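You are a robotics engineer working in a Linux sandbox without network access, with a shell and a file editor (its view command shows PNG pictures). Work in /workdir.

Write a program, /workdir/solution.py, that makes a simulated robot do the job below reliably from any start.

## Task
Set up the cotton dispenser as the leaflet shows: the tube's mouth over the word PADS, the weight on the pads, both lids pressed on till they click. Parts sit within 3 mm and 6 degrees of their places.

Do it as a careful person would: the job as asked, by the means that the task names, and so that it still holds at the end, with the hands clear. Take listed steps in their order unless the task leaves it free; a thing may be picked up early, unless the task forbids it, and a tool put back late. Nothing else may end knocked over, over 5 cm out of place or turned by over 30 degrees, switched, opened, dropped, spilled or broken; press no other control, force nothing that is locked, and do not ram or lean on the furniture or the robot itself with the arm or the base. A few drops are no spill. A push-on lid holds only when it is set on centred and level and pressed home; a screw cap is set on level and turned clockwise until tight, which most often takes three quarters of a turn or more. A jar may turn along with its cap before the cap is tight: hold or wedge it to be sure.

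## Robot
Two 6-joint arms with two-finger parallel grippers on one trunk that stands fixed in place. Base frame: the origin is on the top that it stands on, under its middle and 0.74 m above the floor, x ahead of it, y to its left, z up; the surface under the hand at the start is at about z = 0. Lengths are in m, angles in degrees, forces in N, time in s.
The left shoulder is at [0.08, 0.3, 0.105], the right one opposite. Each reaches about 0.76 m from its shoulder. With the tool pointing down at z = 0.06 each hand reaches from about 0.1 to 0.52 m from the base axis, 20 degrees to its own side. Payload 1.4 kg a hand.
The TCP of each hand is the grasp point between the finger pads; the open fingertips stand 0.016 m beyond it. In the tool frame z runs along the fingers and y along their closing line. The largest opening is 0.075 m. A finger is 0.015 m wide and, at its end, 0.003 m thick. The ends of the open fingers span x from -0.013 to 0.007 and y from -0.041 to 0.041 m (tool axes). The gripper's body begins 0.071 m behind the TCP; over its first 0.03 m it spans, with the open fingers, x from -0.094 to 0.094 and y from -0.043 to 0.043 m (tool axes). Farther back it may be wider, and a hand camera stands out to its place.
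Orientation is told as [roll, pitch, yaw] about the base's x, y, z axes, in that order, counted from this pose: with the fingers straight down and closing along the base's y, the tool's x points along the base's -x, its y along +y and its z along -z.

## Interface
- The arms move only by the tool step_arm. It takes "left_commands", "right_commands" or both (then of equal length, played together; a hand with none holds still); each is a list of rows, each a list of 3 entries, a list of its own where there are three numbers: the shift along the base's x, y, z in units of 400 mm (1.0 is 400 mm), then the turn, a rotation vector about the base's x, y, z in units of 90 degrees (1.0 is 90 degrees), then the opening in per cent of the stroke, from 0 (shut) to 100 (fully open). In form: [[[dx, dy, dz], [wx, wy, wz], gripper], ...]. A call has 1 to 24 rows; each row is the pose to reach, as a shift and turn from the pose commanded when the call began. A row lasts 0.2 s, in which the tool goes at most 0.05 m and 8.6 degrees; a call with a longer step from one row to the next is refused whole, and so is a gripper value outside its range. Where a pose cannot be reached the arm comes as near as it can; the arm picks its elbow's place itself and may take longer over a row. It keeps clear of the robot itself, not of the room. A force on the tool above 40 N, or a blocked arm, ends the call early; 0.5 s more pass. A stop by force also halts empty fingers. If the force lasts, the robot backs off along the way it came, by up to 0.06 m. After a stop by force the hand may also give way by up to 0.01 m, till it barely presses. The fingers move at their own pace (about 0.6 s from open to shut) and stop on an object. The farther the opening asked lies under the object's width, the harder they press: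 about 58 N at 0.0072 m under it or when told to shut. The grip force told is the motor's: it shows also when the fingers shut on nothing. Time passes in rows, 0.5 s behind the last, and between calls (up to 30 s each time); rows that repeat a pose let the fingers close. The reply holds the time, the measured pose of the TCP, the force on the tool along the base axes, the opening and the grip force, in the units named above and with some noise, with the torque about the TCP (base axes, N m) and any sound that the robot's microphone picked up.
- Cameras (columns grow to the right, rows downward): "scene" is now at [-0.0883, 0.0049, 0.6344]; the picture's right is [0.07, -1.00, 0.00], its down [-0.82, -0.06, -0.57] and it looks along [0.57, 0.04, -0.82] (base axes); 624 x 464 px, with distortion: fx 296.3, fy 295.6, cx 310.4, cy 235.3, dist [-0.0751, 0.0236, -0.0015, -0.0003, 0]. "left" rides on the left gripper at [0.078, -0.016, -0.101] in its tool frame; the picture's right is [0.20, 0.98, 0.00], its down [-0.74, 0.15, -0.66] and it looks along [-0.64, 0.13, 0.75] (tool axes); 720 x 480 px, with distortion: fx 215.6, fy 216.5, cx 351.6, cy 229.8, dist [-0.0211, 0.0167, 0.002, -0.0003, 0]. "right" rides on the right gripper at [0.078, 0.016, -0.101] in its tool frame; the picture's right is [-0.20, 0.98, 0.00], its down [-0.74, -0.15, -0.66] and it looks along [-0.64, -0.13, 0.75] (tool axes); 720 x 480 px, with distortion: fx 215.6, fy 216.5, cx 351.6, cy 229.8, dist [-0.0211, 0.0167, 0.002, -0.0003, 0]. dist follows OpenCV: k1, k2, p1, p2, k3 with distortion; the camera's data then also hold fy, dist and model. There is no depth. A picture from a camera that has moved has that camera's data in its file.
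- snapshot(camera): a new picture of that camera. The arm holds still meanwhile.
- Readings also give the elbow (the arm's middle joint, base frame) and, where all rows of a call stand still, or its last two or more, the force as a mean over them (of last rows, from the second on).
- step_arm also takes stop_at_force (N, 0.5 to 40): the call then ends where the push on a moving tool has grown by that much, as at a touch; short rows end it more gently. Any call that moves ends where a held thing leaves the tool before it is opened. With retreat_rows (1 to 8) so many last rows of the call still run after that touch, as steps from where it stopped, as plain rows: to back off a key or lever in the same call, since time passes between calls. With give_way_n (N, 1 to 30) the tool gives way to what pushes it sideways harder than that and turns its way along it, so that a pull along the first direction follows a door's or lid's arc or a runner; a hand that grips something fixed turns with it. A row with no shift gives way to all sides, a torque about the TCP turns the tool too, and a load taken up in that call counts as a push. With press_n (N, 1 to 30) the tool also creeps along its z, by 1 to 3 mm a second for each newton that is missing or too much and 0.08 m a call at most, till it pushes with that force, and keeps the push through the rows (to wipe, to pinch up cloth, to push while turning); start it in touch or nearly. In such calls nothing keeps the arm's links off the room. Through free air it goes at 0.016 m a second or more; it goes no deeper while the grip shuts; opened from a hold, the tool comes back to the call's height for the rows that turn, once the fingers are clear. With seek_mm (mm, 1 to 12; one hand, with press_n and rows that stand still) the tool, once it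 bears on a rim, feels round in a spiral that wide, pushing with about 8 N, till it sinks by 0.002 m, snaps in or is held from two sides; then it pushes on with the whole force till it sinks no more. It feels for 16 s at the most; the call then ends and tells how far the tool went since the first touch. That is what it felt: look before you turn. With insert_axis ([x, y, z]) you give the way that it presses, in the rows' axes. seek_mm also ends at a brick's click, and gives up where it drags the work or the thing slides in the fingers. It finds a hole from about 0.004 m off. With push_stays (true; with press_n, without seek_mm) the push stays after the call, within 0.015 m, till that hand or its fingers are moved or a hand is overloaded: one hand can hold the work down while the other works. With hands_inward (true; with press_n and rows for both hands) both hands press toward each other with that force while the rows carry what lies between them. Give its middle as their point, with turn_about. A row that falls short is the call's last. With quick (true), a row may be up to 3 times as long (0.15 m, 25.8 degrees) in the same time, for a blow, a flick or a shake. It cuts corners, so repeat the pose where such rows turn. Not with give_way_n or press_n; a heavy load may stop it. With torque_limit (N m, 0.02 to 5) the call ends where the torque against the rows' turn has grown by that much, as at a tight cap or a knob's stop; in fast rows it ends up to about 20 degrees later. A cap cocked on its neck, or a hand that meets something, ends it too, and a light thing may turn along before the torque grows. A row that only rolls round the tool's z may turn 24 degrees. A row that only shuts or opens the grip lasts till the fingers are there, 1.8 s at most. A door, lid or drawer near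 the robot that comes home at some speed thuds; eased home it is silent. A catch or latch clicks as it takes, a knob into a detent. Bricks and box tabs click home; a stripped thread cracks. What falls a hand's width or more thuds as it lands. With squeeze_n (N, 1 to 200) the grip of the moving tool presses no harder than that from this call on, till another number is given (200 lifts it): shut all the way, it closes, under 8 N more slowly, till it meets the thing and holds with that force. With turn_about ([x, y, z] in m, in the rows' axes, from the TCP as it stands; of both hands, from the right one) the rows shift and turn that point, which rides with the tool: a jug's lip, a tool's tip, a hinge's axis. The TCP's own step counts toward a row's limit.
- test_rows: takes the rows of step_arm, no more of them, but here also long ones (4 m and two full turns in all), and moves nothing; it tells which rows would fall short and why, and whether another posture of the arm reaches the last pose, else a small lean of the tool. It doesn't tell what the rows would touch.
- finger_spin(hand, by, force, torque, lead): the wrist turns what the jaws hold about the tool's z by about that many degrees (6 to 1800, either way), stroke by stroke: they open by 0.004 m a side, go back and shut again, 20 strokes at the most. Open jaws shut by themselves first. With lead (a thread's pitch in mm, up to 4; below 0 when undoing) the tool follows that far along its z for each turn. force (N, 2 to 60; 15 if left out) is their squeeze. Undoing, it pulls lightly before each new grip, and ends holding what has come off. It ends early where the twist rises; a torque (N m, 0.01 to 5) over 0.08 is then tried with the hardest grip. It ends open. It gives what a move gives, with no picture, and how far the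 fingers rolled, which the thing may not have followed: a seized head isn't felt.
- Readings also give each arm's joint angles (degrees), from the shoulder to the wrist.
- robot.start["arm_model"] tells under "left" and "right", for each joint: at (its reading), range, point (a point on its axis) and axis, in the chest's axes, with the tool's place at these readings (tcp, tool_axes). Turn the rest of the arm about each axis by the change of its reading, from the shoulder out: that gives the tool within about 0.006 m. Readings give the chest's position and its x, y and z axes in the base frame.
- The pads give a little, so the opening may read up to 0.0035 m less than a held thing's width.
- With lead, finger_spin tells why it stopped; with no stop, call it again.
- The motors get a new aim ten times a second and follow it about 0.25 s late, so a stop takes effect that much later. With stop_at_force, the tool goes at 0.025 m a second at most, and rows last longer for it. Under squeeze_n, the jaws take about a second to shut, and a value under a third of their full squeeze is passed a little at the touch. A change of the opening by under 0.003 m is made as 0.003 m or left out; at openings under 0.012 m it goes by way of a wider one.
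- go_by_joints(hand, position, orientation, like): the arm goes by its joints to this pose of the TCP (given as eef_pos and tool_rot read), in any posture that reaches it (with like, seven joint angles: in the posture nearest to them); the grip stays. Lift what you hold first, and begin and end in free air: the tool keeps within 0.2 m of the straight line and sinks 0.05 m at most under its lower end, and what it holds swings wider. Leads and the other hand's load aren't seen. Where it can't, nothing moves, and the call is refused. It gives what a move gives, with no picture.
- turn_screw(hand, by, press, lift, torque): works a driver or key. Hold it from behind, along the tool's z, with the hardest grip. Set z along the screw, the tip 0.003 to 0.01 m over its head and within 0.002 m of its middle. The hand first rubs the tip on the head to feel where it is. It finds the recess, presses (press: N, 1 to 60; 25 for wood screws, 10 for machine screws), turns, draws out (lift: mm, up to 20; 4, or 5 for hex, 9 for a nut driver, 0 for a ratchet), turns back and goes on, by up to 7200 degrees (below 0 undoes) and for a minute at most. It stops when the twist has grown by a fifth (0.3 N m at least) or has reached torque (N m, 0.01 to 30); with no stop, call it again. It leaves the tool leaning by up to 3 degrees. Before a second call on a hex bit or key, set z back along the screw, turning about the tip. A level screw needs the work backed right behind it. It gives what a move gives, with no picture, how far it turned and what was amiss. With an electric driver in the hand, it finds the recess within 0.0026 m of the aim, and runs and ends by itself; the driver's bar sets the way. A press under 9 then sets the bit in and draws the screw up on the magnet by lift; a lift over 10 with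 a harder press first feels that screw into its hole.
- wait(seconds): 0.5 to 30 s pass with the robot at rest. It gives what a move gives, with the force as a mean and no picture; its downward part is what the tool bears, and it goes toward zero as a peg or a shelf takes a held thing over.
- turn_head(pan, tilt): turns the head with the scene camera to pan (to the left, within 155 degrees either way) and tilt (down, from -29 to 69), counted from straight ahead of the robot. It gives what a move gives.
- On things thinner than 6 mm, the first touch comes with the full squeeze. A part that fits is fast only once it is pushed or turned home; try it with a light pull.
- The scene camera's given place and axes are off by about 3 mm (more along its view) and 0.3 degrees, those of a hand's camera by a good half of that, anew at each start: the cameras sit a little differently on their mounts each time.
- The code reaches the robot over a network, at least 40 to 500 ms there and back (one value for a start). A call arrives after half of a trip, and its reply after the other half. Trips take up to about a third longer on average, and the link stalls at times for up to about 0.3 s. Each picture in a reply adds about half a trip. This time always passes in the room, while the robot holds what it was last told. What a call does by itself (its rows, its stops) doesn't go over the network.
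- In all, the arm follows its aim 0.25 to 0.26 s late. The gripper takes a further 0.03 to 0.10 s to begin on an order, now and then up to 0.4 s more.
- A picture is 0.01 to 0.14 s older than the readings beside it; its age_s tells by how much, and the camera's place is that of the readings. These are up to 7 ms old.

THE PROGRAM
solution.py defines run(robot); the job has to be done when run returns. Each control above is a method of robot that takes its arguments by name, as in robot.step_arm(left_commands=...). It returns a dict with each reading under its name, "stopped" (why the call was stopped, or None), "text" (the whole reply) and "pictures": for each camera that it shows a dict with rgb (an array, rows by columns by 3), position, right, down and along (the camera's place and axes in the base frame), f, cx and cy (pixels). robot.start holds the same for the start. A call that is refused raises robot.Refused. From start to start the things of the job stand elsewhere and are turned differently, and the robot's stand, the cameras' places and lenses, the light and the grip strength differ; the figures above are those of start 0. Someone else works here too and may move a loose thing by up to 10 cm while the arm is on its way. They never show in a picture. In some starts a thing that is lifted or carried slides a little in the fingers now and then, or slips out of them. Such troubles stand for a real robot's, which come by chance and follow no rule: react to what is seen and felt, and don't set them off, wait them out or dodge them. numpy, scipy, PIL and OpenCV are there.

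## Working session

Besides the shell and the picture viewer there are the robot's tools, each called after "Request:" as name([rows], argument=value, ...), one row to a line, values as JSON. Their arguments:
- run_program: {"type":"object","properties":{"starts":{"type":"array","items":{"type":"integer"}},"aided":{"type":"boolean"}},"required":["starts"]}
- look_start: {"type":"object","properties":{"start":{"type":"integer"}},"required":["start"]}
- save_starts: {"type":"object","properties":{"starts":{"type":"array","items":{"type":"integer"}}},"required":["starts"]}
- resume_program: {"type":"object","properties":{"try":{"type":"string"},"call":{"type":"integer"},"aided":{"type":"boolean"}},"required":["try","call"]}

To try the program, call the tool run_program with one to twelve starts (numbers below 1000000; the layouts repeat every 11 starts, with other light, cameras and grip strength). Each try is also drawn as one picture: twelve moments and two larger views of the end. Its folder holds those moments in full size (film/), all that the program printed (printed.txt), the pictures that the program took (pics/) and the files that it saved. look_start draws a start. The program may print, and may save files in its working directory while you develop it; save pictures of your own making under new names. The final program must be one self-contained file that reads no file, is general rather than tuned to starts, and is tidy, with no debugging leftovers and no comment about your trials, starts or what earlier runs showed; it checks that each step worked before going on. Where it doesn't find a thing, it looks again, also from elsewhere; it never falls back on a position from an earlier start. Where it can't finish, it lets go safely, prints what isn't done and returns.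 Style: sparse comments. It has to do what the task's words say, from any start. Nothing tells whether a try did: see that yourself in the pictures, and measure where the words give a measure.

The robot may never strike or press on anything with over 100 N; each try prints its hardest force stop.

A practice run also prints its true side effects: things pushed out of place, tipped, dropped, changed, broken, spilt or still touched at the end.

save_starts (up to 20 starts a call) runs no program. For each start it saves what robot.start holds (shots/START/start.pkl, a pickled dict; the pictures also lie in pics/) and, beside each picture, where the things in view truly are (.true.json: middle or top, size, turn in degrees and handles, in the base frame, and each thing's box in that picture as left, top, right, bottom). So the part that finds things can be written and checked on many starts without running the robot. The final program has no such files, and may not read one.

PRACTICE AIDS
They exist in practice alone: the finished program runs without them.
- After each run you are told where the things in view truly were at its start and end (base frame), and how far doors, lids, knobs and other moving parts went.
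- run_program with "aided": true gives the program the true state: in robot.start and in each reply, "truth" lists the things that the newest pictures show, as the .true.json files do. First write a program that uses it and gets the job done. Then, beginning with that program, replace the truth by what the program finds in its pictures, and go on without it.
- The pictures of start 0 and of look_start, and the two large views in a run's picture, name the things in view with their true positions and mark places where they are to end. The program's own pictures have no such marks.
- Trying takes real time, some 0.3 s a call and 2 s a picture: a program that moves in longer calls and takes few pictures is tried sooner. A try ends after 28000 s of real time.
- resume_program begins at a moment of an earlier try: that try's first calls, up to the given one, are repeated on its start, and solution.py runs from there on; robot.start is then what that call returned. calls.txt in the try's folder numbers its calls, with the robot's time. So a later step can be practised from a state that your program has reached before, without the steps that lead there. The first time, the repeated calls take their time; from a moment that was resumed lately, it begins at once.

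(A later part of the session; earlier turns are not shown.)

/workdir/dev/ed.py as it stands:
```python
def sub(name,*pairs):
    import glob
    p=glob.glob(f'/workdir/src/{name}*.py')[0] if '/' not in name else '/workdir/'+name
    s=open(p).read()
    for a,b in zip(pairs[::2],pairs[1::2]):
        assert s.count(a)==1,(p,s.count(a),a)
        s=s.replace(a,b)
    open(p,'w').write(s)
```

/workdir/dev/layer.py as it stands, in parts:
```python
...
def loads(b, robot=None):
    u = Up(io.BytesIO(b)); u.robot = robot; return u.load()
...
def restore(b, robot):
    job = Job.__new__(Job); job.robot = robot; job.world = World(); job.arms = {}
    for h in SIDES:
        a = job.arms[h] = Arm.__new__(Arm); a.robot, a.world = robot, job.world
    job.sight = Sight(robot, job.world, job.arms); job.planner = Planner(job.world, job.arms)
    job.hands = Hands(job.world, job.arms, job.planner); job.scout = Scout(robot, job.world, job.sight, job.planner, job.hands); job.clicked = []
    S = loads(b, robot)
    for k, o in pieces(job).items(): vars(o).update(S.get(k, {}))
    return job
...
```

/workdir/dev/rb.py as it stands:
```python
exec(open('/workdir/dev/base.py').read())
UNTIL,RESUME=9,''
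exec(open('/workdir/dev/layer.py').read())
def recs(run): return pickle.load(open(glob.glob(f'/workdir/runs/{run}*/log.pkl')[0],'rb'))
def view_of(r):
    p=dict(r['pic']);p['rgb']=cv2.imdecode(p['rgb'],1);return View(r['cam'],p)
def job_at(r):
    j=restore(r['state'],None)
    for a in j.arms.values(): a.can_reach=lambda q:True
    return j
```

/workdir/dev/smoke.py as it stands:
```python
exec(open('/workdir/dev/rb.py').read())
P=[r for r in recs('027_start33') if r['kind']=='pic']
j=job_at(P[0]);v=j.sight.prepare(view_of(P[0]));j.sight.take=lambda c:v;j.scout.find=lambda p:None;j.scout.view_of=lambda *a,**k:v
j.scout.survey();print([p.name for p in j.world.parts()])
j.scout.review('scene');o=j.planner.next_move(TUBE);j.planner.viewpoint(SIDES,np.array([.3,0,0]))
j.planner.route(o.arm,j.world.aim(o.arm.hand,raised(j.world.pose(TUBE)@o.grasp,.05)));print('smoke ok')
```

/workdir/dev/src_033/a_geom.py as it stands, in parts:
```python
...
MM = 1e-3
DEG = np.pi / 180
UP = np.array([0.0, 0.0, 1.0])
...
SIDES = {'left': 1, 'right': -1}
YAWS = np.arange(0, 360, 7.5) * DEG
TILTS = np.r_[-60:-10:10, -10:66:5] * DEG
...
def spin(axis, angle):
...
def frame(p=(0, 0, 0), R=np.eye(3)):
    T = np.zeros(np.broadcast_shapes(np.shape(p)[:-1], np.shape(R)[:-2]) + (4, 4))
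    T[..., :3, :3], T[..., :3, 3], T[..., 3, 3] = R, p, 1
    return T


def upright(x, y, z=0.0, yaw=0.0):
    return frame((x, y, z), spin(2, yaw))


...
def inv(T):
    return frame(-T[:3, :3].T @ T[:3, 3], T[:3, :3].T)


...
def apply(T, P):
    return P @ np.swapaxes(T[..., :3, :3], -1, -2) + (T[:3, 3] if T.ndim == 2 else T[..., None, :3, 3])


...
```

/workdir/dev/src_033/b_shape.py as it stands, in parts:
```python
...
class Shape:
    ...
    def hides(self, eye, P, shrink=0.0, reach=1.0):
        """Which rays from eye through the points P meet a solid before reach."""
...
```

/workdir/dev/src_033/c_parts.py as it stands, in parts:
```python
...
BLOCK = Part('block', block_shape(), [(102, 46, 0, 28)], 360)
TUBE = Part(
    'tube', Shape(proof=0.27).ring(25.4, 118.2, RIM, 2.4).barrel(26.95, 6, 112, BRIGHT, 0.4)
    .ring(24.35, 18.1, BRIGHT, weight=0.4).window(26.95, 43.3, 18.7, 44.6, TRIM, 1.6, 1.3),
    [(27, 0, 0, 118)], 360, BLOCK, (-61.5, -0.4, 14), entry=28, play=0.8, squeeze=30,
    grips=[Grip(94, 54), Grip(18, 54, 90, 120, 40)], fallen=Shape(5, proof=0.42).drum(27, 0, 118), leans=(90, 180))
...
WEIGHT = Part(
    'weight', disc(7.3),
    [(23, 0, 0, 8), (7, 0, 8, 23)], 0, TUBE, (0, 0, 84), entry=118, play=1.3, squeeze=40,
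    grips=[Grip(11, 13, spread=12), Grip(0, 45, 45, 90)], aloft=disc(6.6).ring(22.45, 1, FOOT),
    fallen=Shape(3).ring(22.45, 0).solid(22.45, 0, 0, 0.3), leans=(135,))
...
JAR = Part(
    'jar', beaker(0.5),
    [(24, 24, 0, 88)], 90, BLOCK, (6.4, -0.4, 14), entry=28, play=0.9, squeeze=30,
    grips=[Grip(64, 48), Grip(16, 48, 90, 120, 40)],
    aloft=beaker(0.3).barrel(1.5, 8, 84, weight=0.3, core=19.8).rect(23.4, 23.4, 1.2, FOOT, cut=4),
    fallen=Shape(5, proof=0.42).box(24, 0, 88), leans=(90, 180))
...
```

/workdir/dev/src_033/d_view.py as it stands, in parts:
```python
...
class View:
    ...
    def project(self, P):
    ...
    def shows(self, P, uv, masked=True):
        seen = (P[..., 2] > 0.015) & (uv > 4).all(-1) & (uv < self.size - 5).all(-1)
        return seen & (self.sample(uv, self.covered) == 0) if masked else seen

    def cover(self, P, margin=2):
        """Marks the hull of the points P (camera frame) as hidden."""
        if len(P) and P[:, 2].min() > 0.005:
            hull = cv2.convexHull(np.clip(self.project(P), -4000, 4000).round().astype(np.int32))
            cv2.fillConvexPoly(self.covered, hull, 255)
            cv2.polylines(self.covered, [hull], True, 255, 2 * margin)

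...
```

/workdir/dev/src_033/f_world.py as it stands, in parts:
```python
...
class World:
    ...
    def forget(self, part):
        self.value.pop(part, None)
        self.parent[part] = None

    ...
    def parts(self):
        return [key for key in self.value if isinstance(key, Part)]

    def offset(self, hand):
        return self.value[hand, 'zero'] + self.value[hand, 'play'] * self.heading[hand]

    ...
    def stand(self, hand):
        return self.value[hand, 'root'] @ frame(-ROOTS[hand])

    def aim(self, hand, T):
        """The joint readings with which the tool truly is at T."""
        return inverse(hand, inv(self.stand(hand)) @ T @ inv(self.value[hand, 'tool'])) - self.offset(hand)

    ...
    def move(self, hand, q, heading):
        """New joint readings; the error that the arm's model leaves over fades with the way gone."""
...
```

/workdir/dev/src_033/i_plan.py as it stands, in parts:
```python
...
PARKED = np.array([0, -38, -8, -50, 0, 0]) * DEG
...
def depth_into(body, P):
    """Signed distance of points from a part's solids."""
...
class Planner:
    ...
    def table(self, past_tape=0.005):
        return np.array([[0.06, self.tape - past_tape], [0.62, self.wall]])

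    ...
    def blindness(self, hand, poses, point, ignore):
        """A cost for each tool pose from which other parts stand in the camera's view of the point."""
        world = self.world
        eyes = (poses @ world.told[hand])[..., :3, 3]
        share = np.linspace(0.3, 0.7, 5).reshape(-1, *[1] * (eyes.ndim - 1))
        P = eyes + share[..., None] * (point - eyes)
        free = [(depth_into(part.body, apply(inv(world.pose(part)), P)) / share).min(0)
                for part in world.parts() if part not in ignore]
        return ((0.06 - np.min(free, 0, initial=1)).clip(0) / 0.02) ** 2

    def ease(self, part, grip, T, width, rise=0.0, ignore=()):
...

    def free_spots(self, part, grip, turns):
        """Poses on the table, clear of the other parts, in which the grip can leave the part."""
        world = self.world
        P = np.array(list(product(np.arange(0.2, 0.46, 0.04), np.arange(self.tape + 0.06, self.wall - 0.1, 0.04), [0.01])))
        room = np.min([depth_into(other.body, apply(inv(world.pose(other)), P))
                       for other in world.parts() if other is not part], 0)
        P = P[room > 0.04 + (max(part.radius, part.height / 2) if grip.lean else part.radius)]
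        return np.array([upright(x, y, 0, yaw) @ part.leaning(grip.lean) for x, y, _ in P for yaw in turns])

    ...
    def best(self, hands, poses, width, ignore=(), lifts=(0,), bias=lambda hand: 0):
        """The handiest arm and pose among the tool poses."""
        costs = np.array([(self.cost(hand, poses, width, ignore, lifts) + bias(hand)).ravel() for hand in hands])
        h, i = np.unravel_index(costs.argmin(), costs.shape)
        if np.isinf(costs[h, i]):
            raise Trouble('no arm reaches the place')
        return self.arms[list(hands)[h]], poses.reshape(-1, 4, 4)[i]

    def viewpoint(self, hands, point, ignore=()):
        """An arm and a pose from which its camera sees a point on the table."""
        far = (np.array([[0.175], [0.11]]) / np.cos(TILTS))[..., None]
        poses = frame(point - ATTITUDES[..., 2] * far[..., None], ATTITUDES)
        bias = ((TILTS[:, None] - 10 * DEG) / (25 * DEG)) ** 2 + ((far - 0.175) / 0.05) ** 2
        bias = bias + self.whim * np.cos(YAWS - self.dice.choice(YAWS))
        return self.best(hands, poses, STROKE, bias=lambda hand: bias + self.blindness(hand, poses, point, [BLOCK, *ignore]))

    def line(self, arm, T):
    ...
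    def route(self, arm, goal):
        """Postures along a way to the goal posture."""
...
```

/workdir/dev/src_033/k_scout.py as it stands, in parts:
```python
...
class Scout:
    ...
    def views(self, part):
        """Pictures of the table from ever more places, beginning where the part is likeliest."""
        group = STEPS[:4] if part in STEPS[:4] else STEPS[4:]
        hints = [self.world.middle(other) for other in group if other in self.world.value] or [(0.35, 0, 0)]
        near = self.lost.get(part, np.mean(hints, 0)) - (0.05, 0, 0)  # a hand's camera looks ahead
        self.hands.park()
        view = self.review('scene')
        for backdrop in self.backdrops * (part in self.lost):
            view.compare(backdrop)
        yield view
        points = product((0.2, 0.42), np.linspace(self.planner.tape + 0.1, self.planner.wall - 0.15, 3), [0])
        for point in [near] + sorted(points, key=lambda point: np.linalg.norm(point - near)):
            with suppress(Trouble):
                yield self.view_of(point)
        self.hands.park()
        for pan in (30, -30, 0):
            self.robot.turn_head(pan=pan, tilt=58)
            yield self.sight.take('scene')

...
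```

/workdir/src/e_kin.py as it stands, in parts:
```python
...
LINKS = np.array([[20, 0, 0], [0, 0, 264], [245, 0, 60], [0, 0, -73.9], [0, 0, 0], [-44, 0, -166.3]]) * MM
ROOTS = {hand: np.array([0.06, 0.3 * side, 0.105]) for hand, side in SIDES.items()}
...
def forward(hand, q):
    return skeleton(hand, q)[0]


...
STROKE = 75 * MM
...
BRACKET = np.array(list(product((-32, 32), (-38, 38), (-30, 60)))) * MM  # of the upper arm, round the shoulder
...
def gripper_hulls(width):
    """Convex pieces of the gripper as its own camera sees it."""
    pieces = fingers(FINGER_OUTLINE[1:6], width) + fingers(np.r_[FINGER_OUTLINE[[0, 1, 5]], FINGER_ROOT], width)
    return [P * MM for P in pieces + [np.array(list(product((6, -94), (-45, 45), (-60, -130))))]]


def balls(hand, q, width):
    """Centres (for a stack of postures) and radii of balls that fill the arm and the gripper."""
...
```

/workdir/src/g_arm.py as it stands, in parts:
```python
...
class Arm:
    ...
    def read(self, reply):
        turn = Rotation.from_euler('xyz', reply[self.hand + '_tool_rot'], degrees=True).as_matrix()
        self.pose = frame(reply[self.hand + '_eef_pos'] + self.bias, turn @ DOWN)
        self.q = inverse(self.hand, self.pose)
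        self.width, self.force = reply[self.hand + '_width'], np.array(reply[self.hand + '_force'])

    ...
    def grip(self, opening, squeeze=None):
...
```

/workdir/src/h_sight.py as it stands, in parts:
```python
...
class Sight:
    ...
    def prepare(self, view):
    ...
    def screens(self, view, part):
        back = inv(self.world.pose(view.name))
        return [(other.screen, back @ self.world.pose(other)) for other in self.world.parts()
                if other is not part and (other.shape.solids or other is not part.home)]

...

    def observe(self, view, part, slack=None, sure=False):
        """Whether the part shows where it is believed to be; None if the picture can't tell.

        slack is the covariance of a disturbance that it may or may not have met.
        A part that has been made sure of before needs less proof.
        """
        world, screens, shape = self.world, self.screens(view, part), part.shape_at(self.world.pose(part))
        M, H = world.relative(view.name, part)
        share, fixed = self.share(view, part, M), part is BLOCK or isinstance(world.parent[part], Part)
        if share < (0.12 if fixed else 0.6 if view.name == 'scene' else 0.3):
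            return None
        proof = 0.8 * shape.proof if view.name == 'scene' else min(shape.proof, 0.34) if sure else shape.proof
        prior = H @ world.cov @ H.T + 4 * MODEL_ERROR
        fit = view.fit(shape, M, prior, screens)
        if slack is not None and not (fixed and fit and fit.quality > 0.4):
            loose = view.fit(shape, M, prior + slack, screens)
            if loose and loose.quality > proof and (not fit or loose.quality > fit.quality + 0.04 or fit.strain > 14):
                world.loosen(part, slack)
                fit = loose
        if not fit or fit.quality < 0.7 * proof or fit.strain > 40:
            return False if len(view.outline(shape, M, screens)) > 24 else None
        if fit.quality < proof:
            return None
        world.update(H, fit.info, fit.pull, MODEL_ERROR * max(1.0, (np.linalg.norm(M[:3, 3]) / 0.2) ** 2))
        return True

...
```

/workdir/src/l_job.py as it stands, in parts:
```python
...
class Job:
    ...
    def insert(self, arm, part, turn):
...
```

View /workdir/v/a.png

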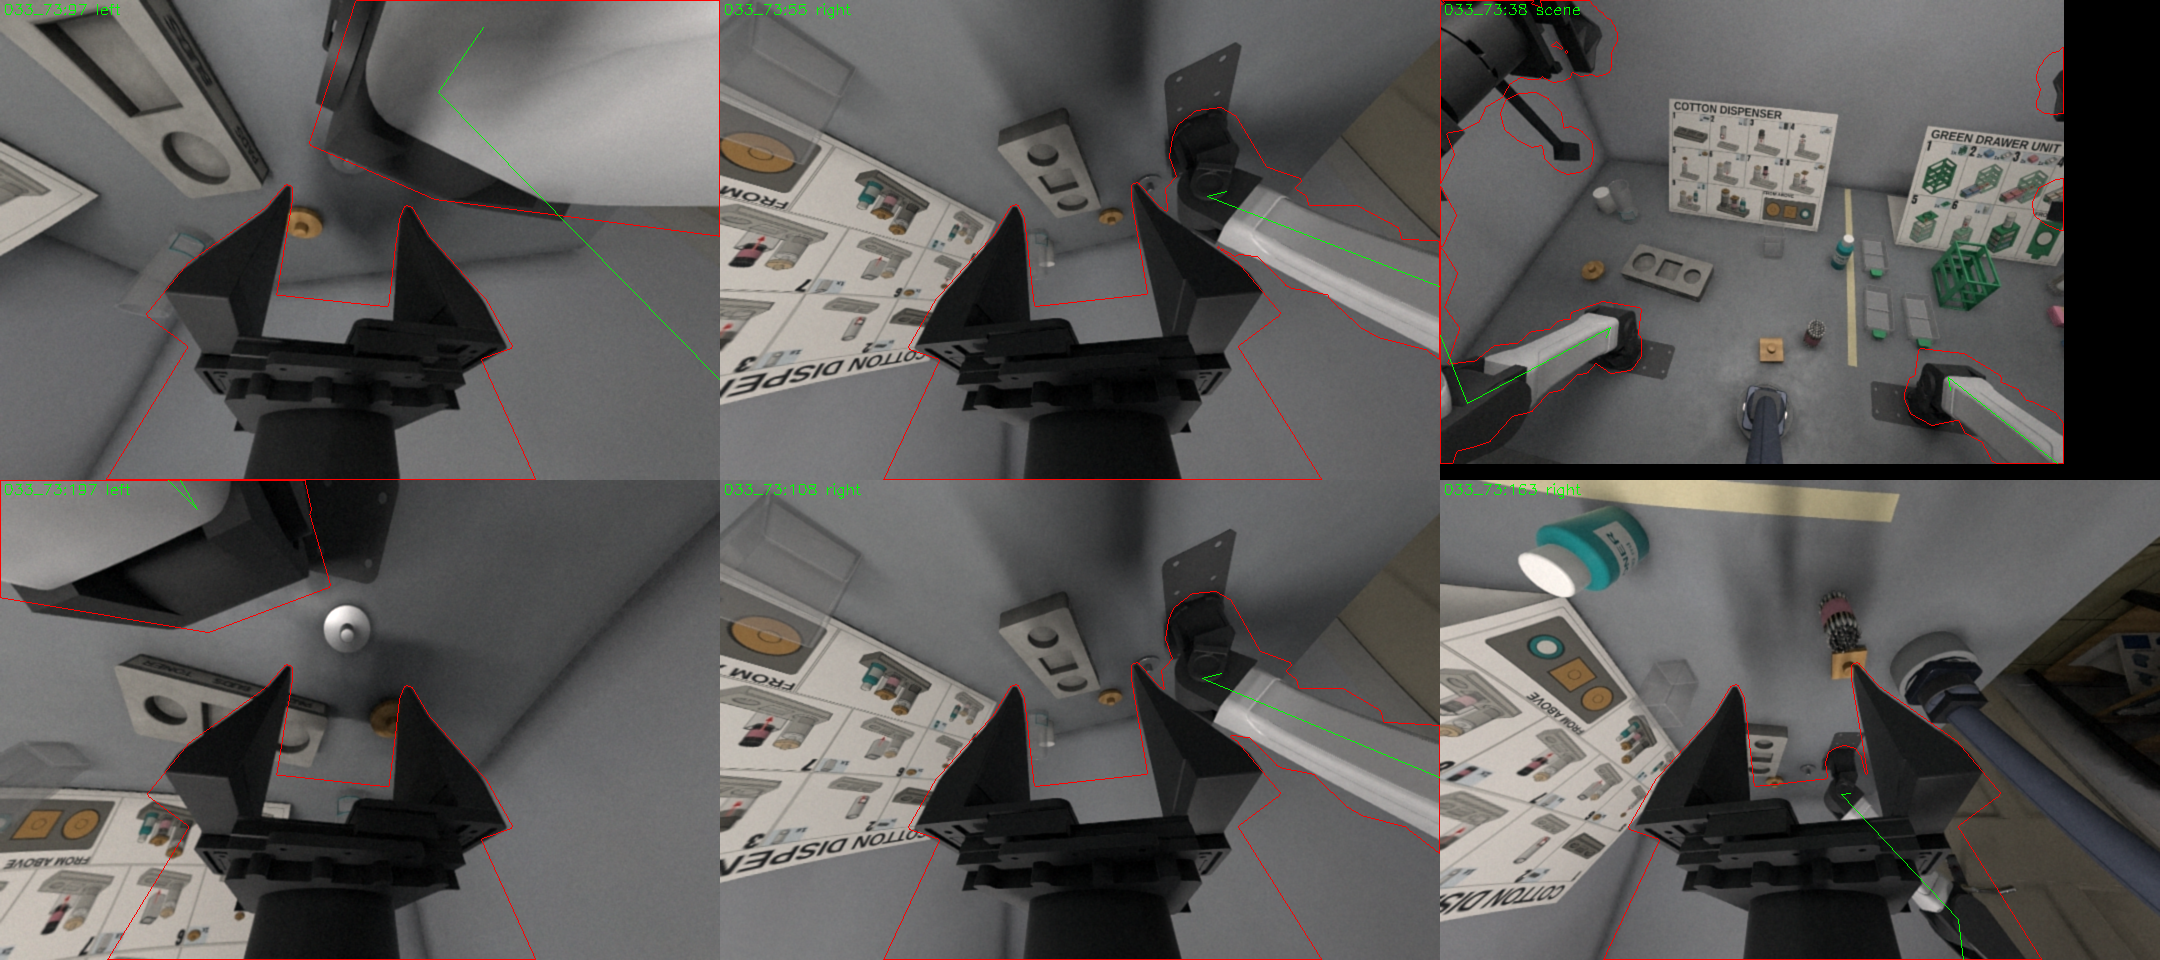

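```bash
cd /workdir && python - <<'EOF'
import sys
sys.path.insert(0,'dev')
from ed import sub
sub('i_', '''        """A cost for each tool pose from which other parts stand in the camera's view of the point."""''',
'''        """A cost for each tool pose from which the shoulder or other parts stand in the camera's view."""''',
'''        free = [(depth_into(part.body, apply(inv(world.pose(part)), P)) / share).min(0)
                for part in world.parts() if part not in ignore]
        return ((0.06 - np.min(free, 0, initial=1)).clip(0) / 0.02) ** 2
''', '''        free = [depth_into(part.body, apply(inv(world.pose(part)), P)) for part in world.parts() if part not in ignore]
        free.append(depth_into([(0.055, 0, -0.2, 0.03)], P - ROOTS[hand]))
        return ((0.06 - (np.min(free, 0) / share).min(0)).clip(0) / 0.02) ** 2
''',
'''        """An arm and a pose from which its camera sees a point on the table."""''',
'''        """An arm and a new pose from which its camera sees a point on the table."""''',
'''        bias = ((TILTS[:, None] - 10 * DEG) / (25 * DEG)) ** 2 + ((far - 0.175) / 0.05) ** 2
        bias = bias + self.whim * np.cos(YAWS - self.dice.choice(YAWS))
        return self.best(hands, poses, STROKE, bias=lambda hand: bias + self.blindness(hand, poses, point, [BLOCK, *ignore]))
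''', '''        cost = ((TILTS[:, None] - 10 * DEG) / (25 * DEG)) ** 2 + ((far - 0.175) / 0.05) ** 2
        cost = cost + self.whim * np.cos(YAWS - self.dice.choice(YAWS))

        def bias(hand):
            same = np.linalg.norm((poses @ self.world.told[hand] - self.world.pose(hand))[..., :3, 3], axis=-1) < 0.05
            return cost + 2 * same + self.blindness(hand, poses, point, [BLOCK, *ignore])

        return self.best(hands, poses, STROKE, bias=bias)
''')
sub('h_', '''    def observe(self, view, part, slack=None, sure=False):''', '''    def reveals(self, view, part, spots, reach=np.inf):
        """At which spots on the table the picture would show the part."""
        corners = np.r_[np.eye(3), -np.eye(3)[:2]] * [0.025, 0.025, part.height]
        P = apply(inv(self.world.pose(view.name)), (spots[:, None] + corners).reshape(-1, 3))
        seen = view.shows(P, view.project(P)) & (np.linalg.norm(P, axis=1) < reach)
        for other, pose in self.screens(view, part):
            seen &= ~other.hides(inv(pose)[:3, 3], apply(inv(pose), P))
        return seen.reshape(len(spots), -1).all(1)

    def observe(self, view, part, slack=None, sure=False):''')
sub('k_', '''        """Pictures of the table from ever more places, beginning where the part is likeliest."""''',
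'''        """Pictures from ever more places, each of where the part is likeliest after those before."""''',
'''        near = self.lost.get(part, np.mean(hints, 0)) - (0.05, 0, 0)  # a hand's camera looks ahead
''', '''        spots = self.planner.open_table(part, 0.1, 0.56, 0.02, 0.02)
        apart = np.linalg.norm(spots[:, None] - spots, axis=2)
        odds = np.exp(-np.linalg.norm((spots - self.lost.get(part, np.mean(hints, 0)))[:, :2], axis=1) / 0.2)
''',
'''        points = product((0.2, 0.42), np.linspace(self.planner.tape + 0.1, self.planner.wall - 0.15, 3), [0])
        for point in [near] + sorted(points, key=lambda point: np.linalg.norm(point - near)):
            with suppress(Trouble):
                yield self.view_of(point)
''', '''        odds[self.sight.reveals(view, part, spots)] *= 0.6 if part in (TUBE, JAR) else 0.25
        for _ in range(10):
            k = np.argmax(odds * ((apart < 0.1) @ odds))
            odds[apart[k] < 0.05] *= 0.1
            with suppress(Trouble):
                view = self.view_of(spots[k])
                odds[self.sight.reveals(view, part, spots, 0.38)] *= 0.05
                yield view
''')
sub('i_', '''    def free_spots(self, part, grip, turns):
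        """Poses on the table, clear of the other parts, in which the grip can leave the part."""
        world = self.world
        P = np.array(list(product(np.arange(0.2, 0.46, 0.04), np.arange(self.tape + 0.06, self.wall - 0.1, 0.04), [0.01])))
        room = np.min([depth_into(other.body, apply(inv(world.pose(other)), P))
                       for other in world.parts() if other is not part], 0)
        P = P[room > 0.04 + (max(part.radius, part.height / 2) if grip.lean else part.radius)]
''', '''    def open_table(self, part, near, far, border, room):
        """A grid of points on the table that leave room to the arms' feet and to all other parts."""
        across = np.arange(self.tape + border, self.wall - border - 0.04, 0.04)
        P = np.array(list(product(np.arange(near, far, 0.04), across, [0.01])))
        gaps = [depth_into(other.body, apply(inv(self.world.pose(other)), P))
                for other in self.world.parts() if other is not part]
        return P[np.min(gaps + [np.hypot(*(P - root)[:, :2].T) - 0.06 for root in ROOTS.values()], 0) > room]

    def free_spots(self, part, grip, turns):
        """Poses on the table in which the grip can leave the part."""
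        P = self.open_table(part, 0.2, 0.46, 0.06, 0.04 + max(part.radius, part.height / 2 if grip.lean else 0))
''')
EOF
cat > dev/v1.py <<'EOF'
# which spots the coverage search would show, view by view
exec(open('dev/rb.py').read())
def trial(run,n,part):
    R=recs(run);r=[r for r in R if r['kind']=='pic' and r['n']>=n and r['cam']=='scene'][0];j=job_at(r)
    hp={h:next(x for x in R if x['kind']=='pic' and x['cam']==h) for h in SIDES}
    tr=np.array(loads(r['truth'])[part]['centre'])*[1,1,0]+[0,0,.01]
    j.world.forget(part)
    def review(cam):
        if cam=='scene': return j.sight.prepare(view_of(r))
        v=view_of(hp[cam]);v.told=j.arms[cam].pose@j.world.told[cam];return j.sight.prepare(v)
    def put(a,q): a.q=q;a.pose=forward(a.hand,q);j.world.move(a.hand,q,a.heading)
    def travel(a,T):
        for b in j.arms.values():
            if b is not a: put(b,PARKED)
        put(a,j.planner.route(a,j.world.aim(a.hand,T))[-1])
    j.scout.review=review;j.hands.park=lambda but=None:None;j.hands.travel=travel
    for a in j.arms.values(): a.grip=lambda *x:None
    S=j.planner.open_table(part,.1,.56,.02,.02);seen=np.zeros(len(S),bool);o=[]
    try:
        for v in j.scout.views(part):
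            if v.name!='scene': seen|=j.sight.reveals(v,part,S,.38)
            o.append('%s%d%s'%(v.name[0],100*seen.mean(),'*' if j.sight.reveals(v,part,tr[None],9 if v.name=='scene' else .38)[0] else ''))
    except AttributeError: pass
    print(run,part.name,' '.join(o),flush=True)
for s in range(67,78):
    for part in (WEIGHT,JAR): trial(f'033_start{s}',20,part)
EOF
python dev/smoke.py; time python dev/v1.py
```

```text
['leaflet', 'leaflet', 'block', 'toner', 'bud sheaf', 'square lid', 'pad stack', 'tube', 'weight']
smoke ok
033_start67 weight s0* l11* l18 l24 l27 r31* l33 l43 l44 r56 r59
033_start67 jar s0* l11* r19 r24 r27* r28* l38 l40 r40* l51 r51*
033_start68 weight s0* r9* l24 l25 l35 r45* l50 r77 r77 l85 r89
033_start68 jar s0* r21* r24 r30* l34 r46 r51* r51 l53 l63 l78
033_start69 weight s0* l15* l19 l23 l23 l31 l32 l32 r38* l38 l47
033_start69 jar s0* l20* r25* r36* r36 l39 r40* r41 r50 r52 l52
033_start70 weight s0* l12 l14 l22 l27 r32 r33 l34 l42 l54* r71
033_start70 jar s0* r19* r35* l43* r48 l53 l55 r55 r56 l62 r69
033_start71 weight s0 l12* l20 l21 l27 r36* l38 l48 r56 l56 l56
033_start71 jar s0 r19* l30* r35 r35 r39 l53 l54 l56 r56 r56*
033_start72 weight s0* l11 l19 l24 l29 l35 r39* l44 r53* l56 l69
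033_start72 jar s0* r14* r27* l33* r36* r45 l45* l62 l68 l69 l76
033_start73 weight s0 l4 l23 l34* l40 l41 l41 l45 r49 l49 l50
033_start73 jar s0* r9 r27 l30 l40* r46* r49 r49 r53 l53 l60
033_start74 weight s0* l12* r17* l22 l26 l26 l26 l26 l38 l38 l38
033_start74 jar s0* r11* r29 l38 r41* r46* l51 l54* r55 r64 l64
033_start75 weight s0* l14 l25 l35 l35 r36 r47* r52 l53 r69 r71
033_start75 jar s0* r23* r29* l36 l38 r40* r46 r48 l63 r63* r64*
033_start76 weight s0* l13 l27* l31 r35* l35 l45* l46 l46 l47 l52
033_start76 jar s0* r15* l16* l22* r28 r28 l40 r42* l43 r44 l44
033_start77 weight s0* l15* l24 r28 l40 r50* l51 r60 l61 r71 r84
033_start77 jar s0* r22* r34 r36 r43* l46 l51 r62 l68 l68 r76
real	0m36.706s
user	0m36.257s
sys	0m0.399s
```

```bash
cd /workdir && python - <<'EOF'
import sys
sys.path.insert(0,'dev')
from ed import sub
sub('h_', '''        """At which spots on the table the picture would show the part."""
        corners = np.r_[np.eye(3), -np.eye(3)[:2]] * [0.025, 0.025, part.height]
''', '''        """How much of the part the picture would show at each of the spots on the table."""
        corners = np.r_[np.eye(3), -np.eye(3)[:2]] * [0.02, 0.02, part.height / 2]
''', "return seen.reshape(len(spots), -1).all(1)", "return seen.reshape(len(spots), -1).mean(1)")
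sub('k_', "odds[self.sight.reveals(view, part, spots)] *= 0.6 if part in (TUBE, JAR) else 0.25", "odds *= (0.6 if part in (TUBE, JAR) else 0.25) ** self.sight.reveals(view, part, spots)",
"odds[self.sight.reveals(view, part, spots, 0.38)] *= 0.05", "odds *= 0.05 ** self.sight.reveals(view, part, spots, 0.4)",
"open_table(part, 0.1, 0.56, 0.02, 0.02)", "open_table(part, 0.12, 0.54, 0.03, 0.03)")
EOF
python - <<'EOF'
s=open('/workdir/dev/v1.py').read()
s=s.replace("open_table(part,.1,.56,.02,.02)","open_table(part,.12,.54,.03,.03)").replace("seen|=j.sight.reveals(v,part,S,.38)","seen|=j.sight.reveals(v,part,S,.4)>.7").replace("else .38)[0] else","else .4)[0]>.7 else")
s=s.replace("    def travel(a,T):\n","    def travel(a,T):\n        o.append('(%d,%d,%d,%d)'%(*(100*T[:3,3]),np.arccos(-T[2,2])/DEG)) if len(sys.argv)>1 else 0\n")
open('/workdir/dev/v1.py','w').write(s)
EOF
time python dev/v1.py 1 | cut -c1-260
```

```text
033_start67 weight s0* (32,35,17,10) l12 (12,39,11,4) l21 (17,28,17,19) l40* (28,-7,17,14) r69 (14,0,17,14) l83 (10,16,17,14) l87* (43,33,17,14) l88 (17,-29,17,19) r94 (45,-21,17,19) r96 (15,34,11,4) l97*
033_start67 jar s0* (31,-20,17,14) r28* (17,-12,17,14) r54 (14,-18,17,29) l57 (16,18,17,14) l84 (39,9,17,14) l90 (15,34,11,4) l97 (39,-23,17,14) r98* (14,-7,17,14) l99 (21,13,17,10) l99 (46,33,17,19) l100
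033_start68 weight s0* (13,39,11,10) l3* (36,31,17,10) l33 (14,7,17,14) r56* (25,-10,17,10) r80 (14,-10,17,19) l91 (47,-29,17,14) r93 (31,37,17,14) l93 (14,15,17,25) r94* (12,-10,17,19) r95 (19,-28,17,14) r97
033_start68 jar s0* (29,-21,17,10) r36* (15,-13,17,19) l46 (14,-7,17,10) r57* (47,-29,17,14) r62* (37,16,17,10) l91 (12,13,17,19) r96 (13,39,11,10) l97 (17,-18,17,29) l97* (12,10,17,19) l98 (29,35,17,10) l99
033_start69 weight s0* (37,25,17,40) l4 (17,25,11,50) r29* (37,19,17,40) l29 (17,11,17,19) r52 (46,35,17,19) l56 (14,-5,17,10) r85 (28,46,17,14) l87 (37,25,17,40) l87 (39,-16,17,14) r91 (37,19,17,40) l91
033_start69 jar s0* (29,-11,17,10) r29* (14,-13,17,10) r46* (14,8,17,14) r64 (37,21,17,40) l64 (44,36,17,29) l66 (22,32,11,10) l84 (45,-14,17,19) r85 (41,47,17,19) l90 (28,46,17,14) l94 (14,-5,17,10) r95*
033_start70 weight s0* (14,36,11,14) l11 (17,11,17,25) r31* (43,37,17,14) l35 (18,5,17,10) l56 (39,20,17,14) l62 (29,-9,17,25) l90 (13,38,11,10) l92 (46,-34,17,25) r96 (23,-22,17,14) r98 (14,14,17,25) r98*
033_start70 jar s0* (23,-22,17,14) r35* (36,-7,17,14) r57* (14,-19,17,29) l62* (13,-7,17,19) r70 (17,15,17,25) r82 (39,36,17,14) l89 (19,36,17,14) l97 (41,-18,17,19) r97* (13,-13,17,25) l97* (10,11,17,14)
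033_start71 weight s0 (17,28,17,19) l22* (35,35,17,14) l36 (37,17,17,40) l36 (14,19,17,35) r39* (32,-7,17,14) r49 (47,29,17,25) l49 (35,7,17,45) l49 (25,-21,17,10) r71 (34,-7,17,45) r71 (12,6,17,14) r75
033_start71 jar s0 (25,-21,17,10) r35* (45,-21,17,19) r39 (14,-18,17,29) l43* (34,-7,17,45) r43 (17,14,17,14) l64 (50,-23,11,45) r68* (37,13,17,40) l71 (12,-6,17,19) l76* (37,21,17,40) l78 (35,7,17,45) l78
033_start72 weight s0* (15,35,11,4) l18 (21,17,17,10) l51* (43,38,17,14) l53 (13,39,11,10) l54 (33,-6,17,10) r72 (18,-14,17,10) r90 (12,13,17,19) r93* (14,-17,17,29) l97 (40,-4,17,29) l98 (47,-26,17,14) r99
033_start72 jar s0* (37,-20,17,10) r23* (19,-22,17,14) r51* (21,14,17,10) l81 (12,-13,17,19) l84* (40,34,17,14) l90 (44,-24,17,14) r92 (15,35,11,4) l96 (12,13,17,19) r99 (43,-13,17,14) r99* (26,-6,17,10) r99*
033_start73 weight s0 (31,44,17,14) l23 (11,41,11,4) l35* (27,16,17,14) l69 (14,14,17,25) r78 (47,47,17,25) l80 (41,-17,17,14) r89 (10,10,17,14) l93 (18,-16,17,10) r98 (15,37,11,4) l98* (45,38,17,19) l99
033_start73 jar s0* (22,-8,17,10) r34* (31,16,17,14) l56* (12,-13,11,0) r58 (14,14,17,25) r66 (16,23,11,54) r74 (46,-16,17,19) r77 (24,47,17,14) l92 (44,36,17,29) l98 (18,9,17,14) r98* (14,39,11,14) l98
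033_start74 weight s0* (14,37,11,14) l13* (15,9,17,19) r31 (33,24,17,10) l40 (18,-6,17,10) r75 (47,-30,17,25) r82 (14,-12,17,25) l95 (17,34,17,19) l95* (42,-18,17,19) r100 (13,11,17,25) r100* (14,-4,17,14) r100
033_start74 jar s0* (35,-21,17,14) r25 (18,-23,17,19) r60 (17,11,17,14) l80 (47,-30,17,25) r82* (13,11,17,25) r87 (19,35,11,4) l95 (44,-12,17,25) r96* (13,-12,17,25) l97 (35,36,17,14) l100 (21,7,17,14) l100
033_start75 weight s0* (28,31,17,10) l28 (13,39,11,10) l36* (14,9,17,19) r52* (46,38,17,19) l56 (14,-3,17,10) r78 (14,-10,17,19) l87 (46,-31,17,19) r91 (28,-28,17,10) r98 (32,34,17,10) l98 (38,-7,17,19) r99
033_start75 jar s0* (29,-21,17,10) r32* (14,-8,17,14) l45 (14,10,17,10) l68 (39,-11,17,14) r71* (29,34,17,10) l88 (14,15,17,25) r92 (17,-28,11,14) r93 (45,23,17,29) l95 (13,39,11,10) l97 (46,-31,17,19) r98*
033_start76 weight s0* (15,35,11,4) l19* (45,36,17,25) l30 (12,40,11,0) l33 (37,11,17,40) l41 (18,18,17,10) l61* (35,4,17,45) l61 (47,-23,11,54) r71 (22,-6,17,10) r86 (37,15,17,40) l86 (12,-7,17,14) l91
033_start76 jar s0* (25,-17,17,10) r25* (46,-24,17,29) r32 (12,-7,17,14) l37* (35,4,17,45) l43 (14,9,17,19) r59 (47,-23,11,54) r61 (37,11,17,40) l63 (24,32,17,10) l81 (12,40,11,0) l83 (43,36,17,14) l90
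033_start77 weight s0* (13,39,11,10) l11* (31,36,17,14) l27 (12,7,17,14) r40* (18,-6,17,10) r75 (17,28,17,19) l77* (38,-4,17,19) r90 (12,-9,17,19) l97 (39,35,17,14) l97 (28,-28,17,10) r100 (12,13,17,19) r100*
033_start77 jar s0* (33,-20,17,10) r37* (18,-10,17,10) r58 (14,-18,17,29) l62 (20,18,17,14) l78 (38,10,17,19) l87 (36,34,17,14) l94 (45,-17,17,19) r94* (13,39,11,10) l98 (13,-16,17,14) r99 (12,9,17,19) r100
real	0m41.913s
user	0m39.004s
sys	0m0.513s
```

```bash
cd /workdir && sed -i 's/open_table(part, 0.12, 0.54, 0.03, 0.03)/open_table(part, 0.13, 0.5, 0.03, 0.03)/' src/k_scout.py && sed -i 's/open_table(part,.12,.54,.03,.03)/open_table(part,.13,.5,.03,.03)/' dev/v1.py && python dev/v1.py | cut -c1-260; python dev/o4.py 2 027_33:3 033_74:3; cat dev/p1.py | head -40
```

```text
033_start67 weight s0* l13 l25 l41* r70 r89 r92* l92 l97 l97 r98
033_start67 jar s0* r26* r55 l58 l86 l91 l96 r96* l97 r98 l98
033_start68 weight s0* l5 l32 r50* r82 l97 l97 r100 r100* r100 l100
033_start68 jar s0* r38* l51 r62* l91 r92* r97 l98 l98* l100 l100
033_start69 weight s0* r26* l34 r59 l86 r96 l97 l97 l97 l97* r98
033_start69 jar s0* r32* r48* r65 l83 r85 r91 l95 l100 l100* l100
033_start70 weight s0* l15 l44* l50 r80 l81 l95 r96* l96 l97 r100
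033_start70 jar s0* r40* l44* r62* r72 r86 l93 l98 l98* r98* l100
033_start71 weight s0 l18* l31 l55 r65 l88 r93* l95 r96 r100 r100
033_start71 jar s0 r41* l47* r48 l72 l78* l90 l95 r96 l97 r98*
033_start72 weight s0* l19 r36* l38 l66 l68 l70 l83 l93 r99 r100*
033_start72 jar s0* r23* r53* l71 l75* l83 r89 l96 r96 r96 l97
033_start73 weight s0 l25 l35* l73 r83 r91 l92 r100 l100* r100 r100
033_start73 jar s0* r35* l60* r62 r70 l89 r93* l99 l99* l100 r100
033_start74 weight s0* r17* l44* l46 r71 l94 l94* r96* l96 r97 r98
033_start74 jar s0* r24 r60 l78 l80 r86 l95 r96* l98 r100 r100
033_start75 weight s0* l27 r47* l66 l68 r84 l95 l95* l95 r96 l99
033_start75 jar s0* r34* l47 l71 r74* l90 r91 r93 l99 r100* l100
033_start76 weight s0* l19* l32 l34 r52* r55 l77 l82 r89 r89 r91
033_start76 jar s0* r26* l33* r37 r59 l78 r82 l89 r91* l95 r95
033_start77 weight s0* l24* l36 r47* r78 l80 r94 l99 r99* r99 r99
033_start77 jar s0* r33 r55 l60 l66 l83 l92 r95* r97 l98 l100
exec(open('dev/base.py').read())
class R: pass
def layout(s):
    r=R();r.start=S=pickle.load(open(f'shots/{s}/start.pkl','rb'));T=shot_truth(s)
    if s+11<20:T={**shot_truth(s+11),**T}
    w=World();arms={h:Arm(r,h,w) for h in SIDES};sg=Sight(r,w,arms);pl=Planner(w,arms)
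    v=sg.prepare(View('scene',S['pictures']['scene']))
    pl.wall=sg.find_line(v,1,(.39,.9),-MIXES[BRIGHT],10);tape=sg.find_line(v,1,(-.6,0),MIXES[BAMBOO],6)
    for p in T: w.put(p,T[p] if p not in LEAFLETS else T[p]@frame((0,-.024,0))@LEAFLET_STANCE,sigmas(1,1,1,1))
    for a in arms.values(): a.q=np.array([0,-40,15,-60,0,0])*DEG;a.can_reach=lambda q:True
    return w,arms,pl,T,tape
if __name__=='__main__':
  for s in range(11):
    w,arms,pl,T,tape=layout(s);out=[];t0=time.time()
    for p in STEPS:
        goal=w.pose(p.home)@p.seat
        if p in T:
            o=pl.next_move(p);h=o.arm.hand
            q=w.aim(h,np.array([T[p]@o.grasp,goal@upright(0,0,0,o.turn)@o.grasp]))
            out.append('%s %s%4.1f t%2d %3d r%3d'%(p.name[:3] if o.spot is None else p.name[:3].upper(),h[0],o.cost,round(np.arcsin(-o.grasp[2,0])/DEG),np.nan_to_num(q[0,5]/DEG),np.nan_to_num(elbow_room(h,q,gape(p.grip.width))[0]/MM)))
        w.put(p,p.seat,sigmas(1,1,1,1),p.home)
    print(s,'%.2f %.2f'%(pl.wall,tape),'|'.join(out))
print(time.time()-t0)
```

View /workdir/v/a.png

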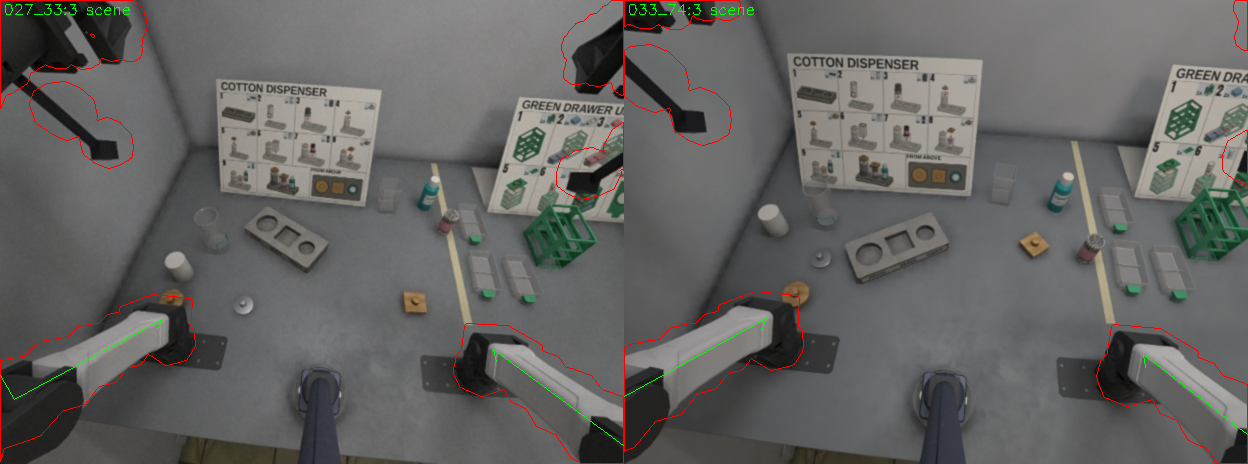

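```bash
cd /workdir && python - <<'EOF'
import sys
sys.path.insert(0,'dev')
from ed import sub
sub('h_', """            q, stand, own = arm.q + world.offset(hand), back @ world.stand(hand), hand == view.name
            view.cover(apply(stand, np.vstack([ROOTS[hand] - UP * dz + around * 0.042 for dz in (0, 0.075)])))
            view.cover(apply(stand @ upright(*ROOTS[hand], q[0]) @ frame(LINKS[0], spin(1, q[1])), BRACKET))
            centres, radii = balls(hand, q[None], arm.width)
            for centre, radius in list(zip(centres[0], radii))[-5 * own:]:
                view.cover(apply(stand, centre + around * max(0.95 * radius, 0.014)))
            for hull in gripper_hulls(arm.width) * own:
                view.cover(apply(back @ world.pose(arm.tool), hull))
""", """            q, stand = arm.q + world.offset(hand), back @ world.stand(hand)
            view.cover(apply(stand, np.vstack([ROOTS[hand] - UP * dz + around * 0.042 for dz in (0, 0.075)])))
            centres, radii = balls(hand, q[None], arm.width)
            if hand == view.name:
                centres, radii = centres[:, UPPER_ARM], radii[UPPER_ARM]
                view.cover(apply(stand @ upright(*ROOTS[hand], q[0]) @ frame(LINKS[0], spin(1, q[1])), BRACKET))
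                for hull in gripper_hulls(arm.width):
                    view.cover(apply(back @ world.pose(arm.tool), hull))
            for centre, radius in zip(centres[0], radii):
                view.cover(apply(stand, centre + around * max(0.95 * radius, 0.014)))
""")
sub('e_', "(-30, 60)))) * MM  # of the upper arm, round the shoulder\n", "(-24, 60)))) * MM  # of the upper arm, round the shoulder\nUPPER_ARM = slice(-5, None)  # among the balls\n")
EOF
python dev/smoke.py; python dev/p1.py | cut -c1-250; grep -n "clicked" dev/*.py | head
```

```text
['leaflet', 'leaflet', 'block', 'toner', 'bud sheaf', 'round lid', 'square lid', 'pad stack', 'tube', 'weight']
smoke ok
0 0.50 -0.31 tub l 0.7 t15  38 r135|pad l 0.1 t20  16 r 16|wei l 0.4 t15  25 r 19|ROU l 0.8 t 0  23 r 15|jar r 0.9 t30 -16 r211|bud r 1.1 t35   0 r136|squ l 1.1 t25 -15 r124|ton r 3.5 t30  60 r210
1 0.49 -0.31 tub l 0.1 t15  10 r116|pad l 0.1 t20   1 r170|wei l 0.3 t15  14 r 21|rou l 0.1 t20  15 r 17|jar r 1.0 t30 -14 r187|bud r 1.1 t35  -3 r 60|squ l 2.4 t30 -42 r190|ton r 2.9 t25  48 r185
2 0.49 -0.31 tub l 0.0 t15   5 r 56|pad l 1.0 t30 -20 r 16|wei l 0.5 t15  33 r 20|rou l 0.3 t15  34 r 23|jar r 3.6 t40   2 r130|bud r 1.5 t35  -1 r 55|squ l 2.3 t20 -31 r 95|ton r 1.5 t25  43 r178
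3 0.60 -0.21 tub l 0.2 t15  21 r146|pad l 1.2 t25 -58 r214|wei l 0.7 t10  30 r 17|jar r 5.8 t45  77 r184|bud r 3.8 t45 -31 r 20|squ l 0.7 t15 -26 r137|ton r 2.2 t35  54 r217
4 0.50 -0.31 tub l 0.0 t15  -1 r117|pad l 0.6 t25 -13 r 80|wei l 0.4 t15  23 r 25|rou l 0.1 t15  16 r 27|jar r 6.7 t50  22 r134|bud r 2.0 t40  -2 r 15|squ l 1.3 t20 -14 r 73|ton r 2.0 t30  37 r168
5 0.50 -0.31 tub l 0.1 t15   9 r106|pad l 0.1 t20  -2 r 19|WEI l 2.3 t 0  25 r 14|jar r 1.2 t30 -27 r137|bud r 1.1 t35  -1 r 74|squ l 0.7 t15 -12 r 49|ton r 2.2 t25  68 r207
6 0.48 -0.32 tub l 0.1 t15  16 r125|pad l 2.4 t35  69 r159|wei l 0.5 t15  34 r 17|rou l 0.2 t20  19 r 16|jar r 1.6 t30 -15 r152|bud r 1.1 t35   0 r126|squ l 1.1 t25   9 r122|ton r 2.8 t25  53 r189
7 0.64 -0.16 tub l 0.0 t15   8 r141|pad l 0.3 t25   0 r184|wei l 8.5 t10  29 r  4|rou l 0.1 t20   0 r 28|jar r 3.8 t45 -37 r151|bud l 3.4 t40   1 r 43|squ l 0.5 t15  -1 r 15|ton r 1.9 t40  21 r121
8 0.49 -0.31 tub l 0.3 t15 -23 r100|pad l 0.2 t20 -17 r 79|wei l 0.3 t15   9 r 16|ROU l 1.2 t-5  26 r 15|jar r 3.0 t35 -32 r240|bud r 1.4 t35   3 r 25|squ r 1.3 t30  13 r 75|ton r 1.5 t25  48 r185
9 0.50 -0.31 tub l 0.0 t15  -1 r135|pad l 1.4 t25  65 r103|wei l 0.3 t15  19 r 21|ROU l 1.5 t-5  24 r 14|jar r 3.4 t40  41 r194|bud r 2.4 t35 -39 r 16|squ l 1.4 t20 -35 r175|ton r 1.6 t25  53 r188
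10 0.54 -0.26 tub l 0.0 t15 -11 r119|pad l 0.1 t20   0 r144|wei l 0.5 t15  31 r 22|rou l 0.0 t15   8 r 16|jar r 1.8 t25 -35 r162|BUD r 0.8 t 5 -23 r 15|squ r 1.0 t25 -15 r 20|ton r 1.7 t25  65 r169
8.995649814605713
dev/baseline_031.py:1596:        self.clicked = []
dev/baseline_031.py:1694:            self.clicked.append(part)
dev/baseline_031.py:1758:                self.clicked.append(lid)
dev/baseline_031.py:1764:        if part in LIDS and part not in self.clicked:
dev/baseline_031.py:1817:        return [part.name for part in STEPS if not self.seated(part) or (part in LIDS and part not in self.clicked)]
dev/layer.py:32:    job.hands = Hands(job.world, job.arms, job.planner); job.scout = Scout(robot, job.world, job.sight, job.planner, job.hands); job.clicked = []
```

```bash
cd /workdir && sed -i 's/job.clicked = \[\]/job.heard = {}/' dev/layer.py && sed -i 's/a.robot, a.world = robot, job.world$/a.robot, a.world, a.clicks = robot, job.world, 0/' dev/layer.py && grep -n "toner" runs/033_start67/out.txt | grep -v None | cut -c1-170 | head -40
```

```text
19:[3 10]     obs scene toner True q0.65 s1 n86 d [ 0.8  0.5 -3.   0.2 -0.  -0. ] err [-3.6  1.6 -0. ] 131.0
20:[3 10]     obs scene toner True q0.66 s1 n112 d [ 1.6 -0.8 -1.7  0.1  0.   3.9] err [-2.6  0.4 -0. ] -3.1
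21:[3 10]   search scene toner True 23.2s err [-2.6  0.4 -0. ] -3.1
72:[17 65]     obs right toner True q0.67 s8 n118 q0.66 s5 n118 d [-5.1 10.7 -3.8 -0.1  0.8  1.1] err [-0.9  3.5 -0. ] -2.3
80:[20 71]     obs scene toner True q0.66 s1 n112 q0.66 s0 n112 d [ 0.9 -0.6 -0.6  0.  -0.  -0.1] err [-0.5  2.7 -0. ] -2.4
91:[23 80]     obs right toner True q0.61 s1 n116 q0.62 s1 n116 d [ 0.3  0.1 -0.4  0.1 -0.   0. ] err [-0.7  3.  -0. ] -2.4
103:[26 88]     obs right toner True q0.74 s4 n91 q0.75 s1 n91 d [-1.5 -1.6 -0.8  0.   0.3 -0.4] err [-0.3  2.3 -0. ] -2.6
112:[29 95]     obs scene toner True q0.70 s0 n106 q0.71 s0 n105 d [ 0.2 -0.  -0.1  0.  -0.   0.1] err [-0.3  2.3 -0. ] -2.5
137:[35 106]     obs left toner True q0.59 s1 n35 q0.63 s1 n35 d [ 0.6  0.3 -0.5  0.   0.   0.1] err [-0.1  2.  -0.1] -2.5
158:[39 112]     obs scene toner True q0.69 s0 n106 q0.70 s0 n105 d [ 0.1 -0.1 -0.1  0.  -0.   0.1] err [-0.1  1.9 -0.1] -2.5
214:[71 171]     obs scene toner True q0.68 s0 n106 q0.68 s0 n106 d [ 0.2 -0.  -0.1  0.  -0.  -0. ] err [-0.1  1.9 -0.1] -2.5
265:[97 221]     obs scene toner True q0.68 s0 n106 q0.69 s0 n105 d [ 0.1 -0.  -0.1  0.  -0.   0. ] err [ 0.1  1.8 -0.1] -2.4
326:[131 285]     obs scene toner True q0.68 s0 n106 q0.69 s0 n106 d [ 0.1 -0.  -0.1  0.  -0.  -0. ] err [ 0.3  1.8 -0.1] -2.5
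397:[172 361]     obs scene toner True q0.72 s0 n106 q0.72 s0 n105 d [ 0.1 -0.  -0.1  0.  -0.   0. ] err [ 0.4  1.8 -0.1] -2.5
570:[279 570] == step toner real 846s
572:[280 570]     obs scene toner True q0.65 s0 n112 q0.66 s0 n111 d [ 0.1 -0.1 -0.1 -0.  -0.  -0.1] err [ 0.2  1.6 -0.1] -2.5
573:[280 570] == pick toner real 848s
578:[286 582]     obs right toner True q0.65 s4 n114 q0.68 s2 n119 d [-1.4  1.  -0.  -0.1  0.2  0.2] err [-0.1  1.9 -0.1] -2.2
581:[288 586]     obs right toner True q0.56 s3 n115 q0.60 s2 n124 d [-0.5  0.7  0.4 -0.1  0.1  0.2] err [-0.1  2.  -0. ] -2.0
582:[288 586]     obs right toner True q0.64 s0 n115 d [-0.   0.1 -0.  -0.   0.1 -0.6] err [-0.1  2.1 -0. ] 33.5
583:[288 586] TROUBLE pick the toner faces another way
584:[288 586] TROUBLE step the toner faces another way
588:[293 600] == step toner real 874s
590:[294 600]     obs scene toner True q0.60 s1 n102 q0.67 s9 n111 d [  0.9  -0.6  -0.1  -0.   -0.  -35.4] err [ 0.8  1.6 -0.1] -1.9
591:[294 600] == pick toner real 876s
595:[297 606]     obs right toner True q0.61 s4 n114 q0.62 s2 n114 d [-1.4  1.1 -0.3 -0.   0.1  3.9] err [-0.7  1.4 -0.1] 2.0
598:[299 610]     obs right toner True q0.59 s1 n113 q0.58 s1 n113 d [-0.6 -0.4  0.5 -0.  -0.   0.2] err [-1.1  1.5 -0. ] 2.2
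606:[305 624] == insert toner real 898s
609:[309 631]     obs right toner True q0.74 s1 n96 q0.74 s1 n96 d [-0.2  0.2  0.3 -0.4  0.1 -0.3] err [-3.8  2.7 -1.2] 1.8
618:[316 645]     obs right toner True q0.73 s1 n96 q0.74 s0 n96 d [-0.   0.2 -0.   0.1  0.  -0. ] err [-3.6  2.6 -1.1] 1.7
626:[322 656]     obs right toner True q0.77 s1 n96 q0.77 s0 n96 d [-0.   0.1 -0.   0.1  0.   0. ] err [-3.   2.2 -1.1] 2.0
634:[326 664]     obs right toner True q0.67 s0 n78 q0.67 s0 n78 d [ 0.   0.  -0.  -0.  -0.  -0.1] err [-3.4  2.3 -0.7] 1.8
638:[329 668]     obs right toner True q0.68 s1 n94 d [-0.  -0.  -0.7 -0.  -0.3 -0.7] err [-3.5  2.5 -0.5] 1.2
```

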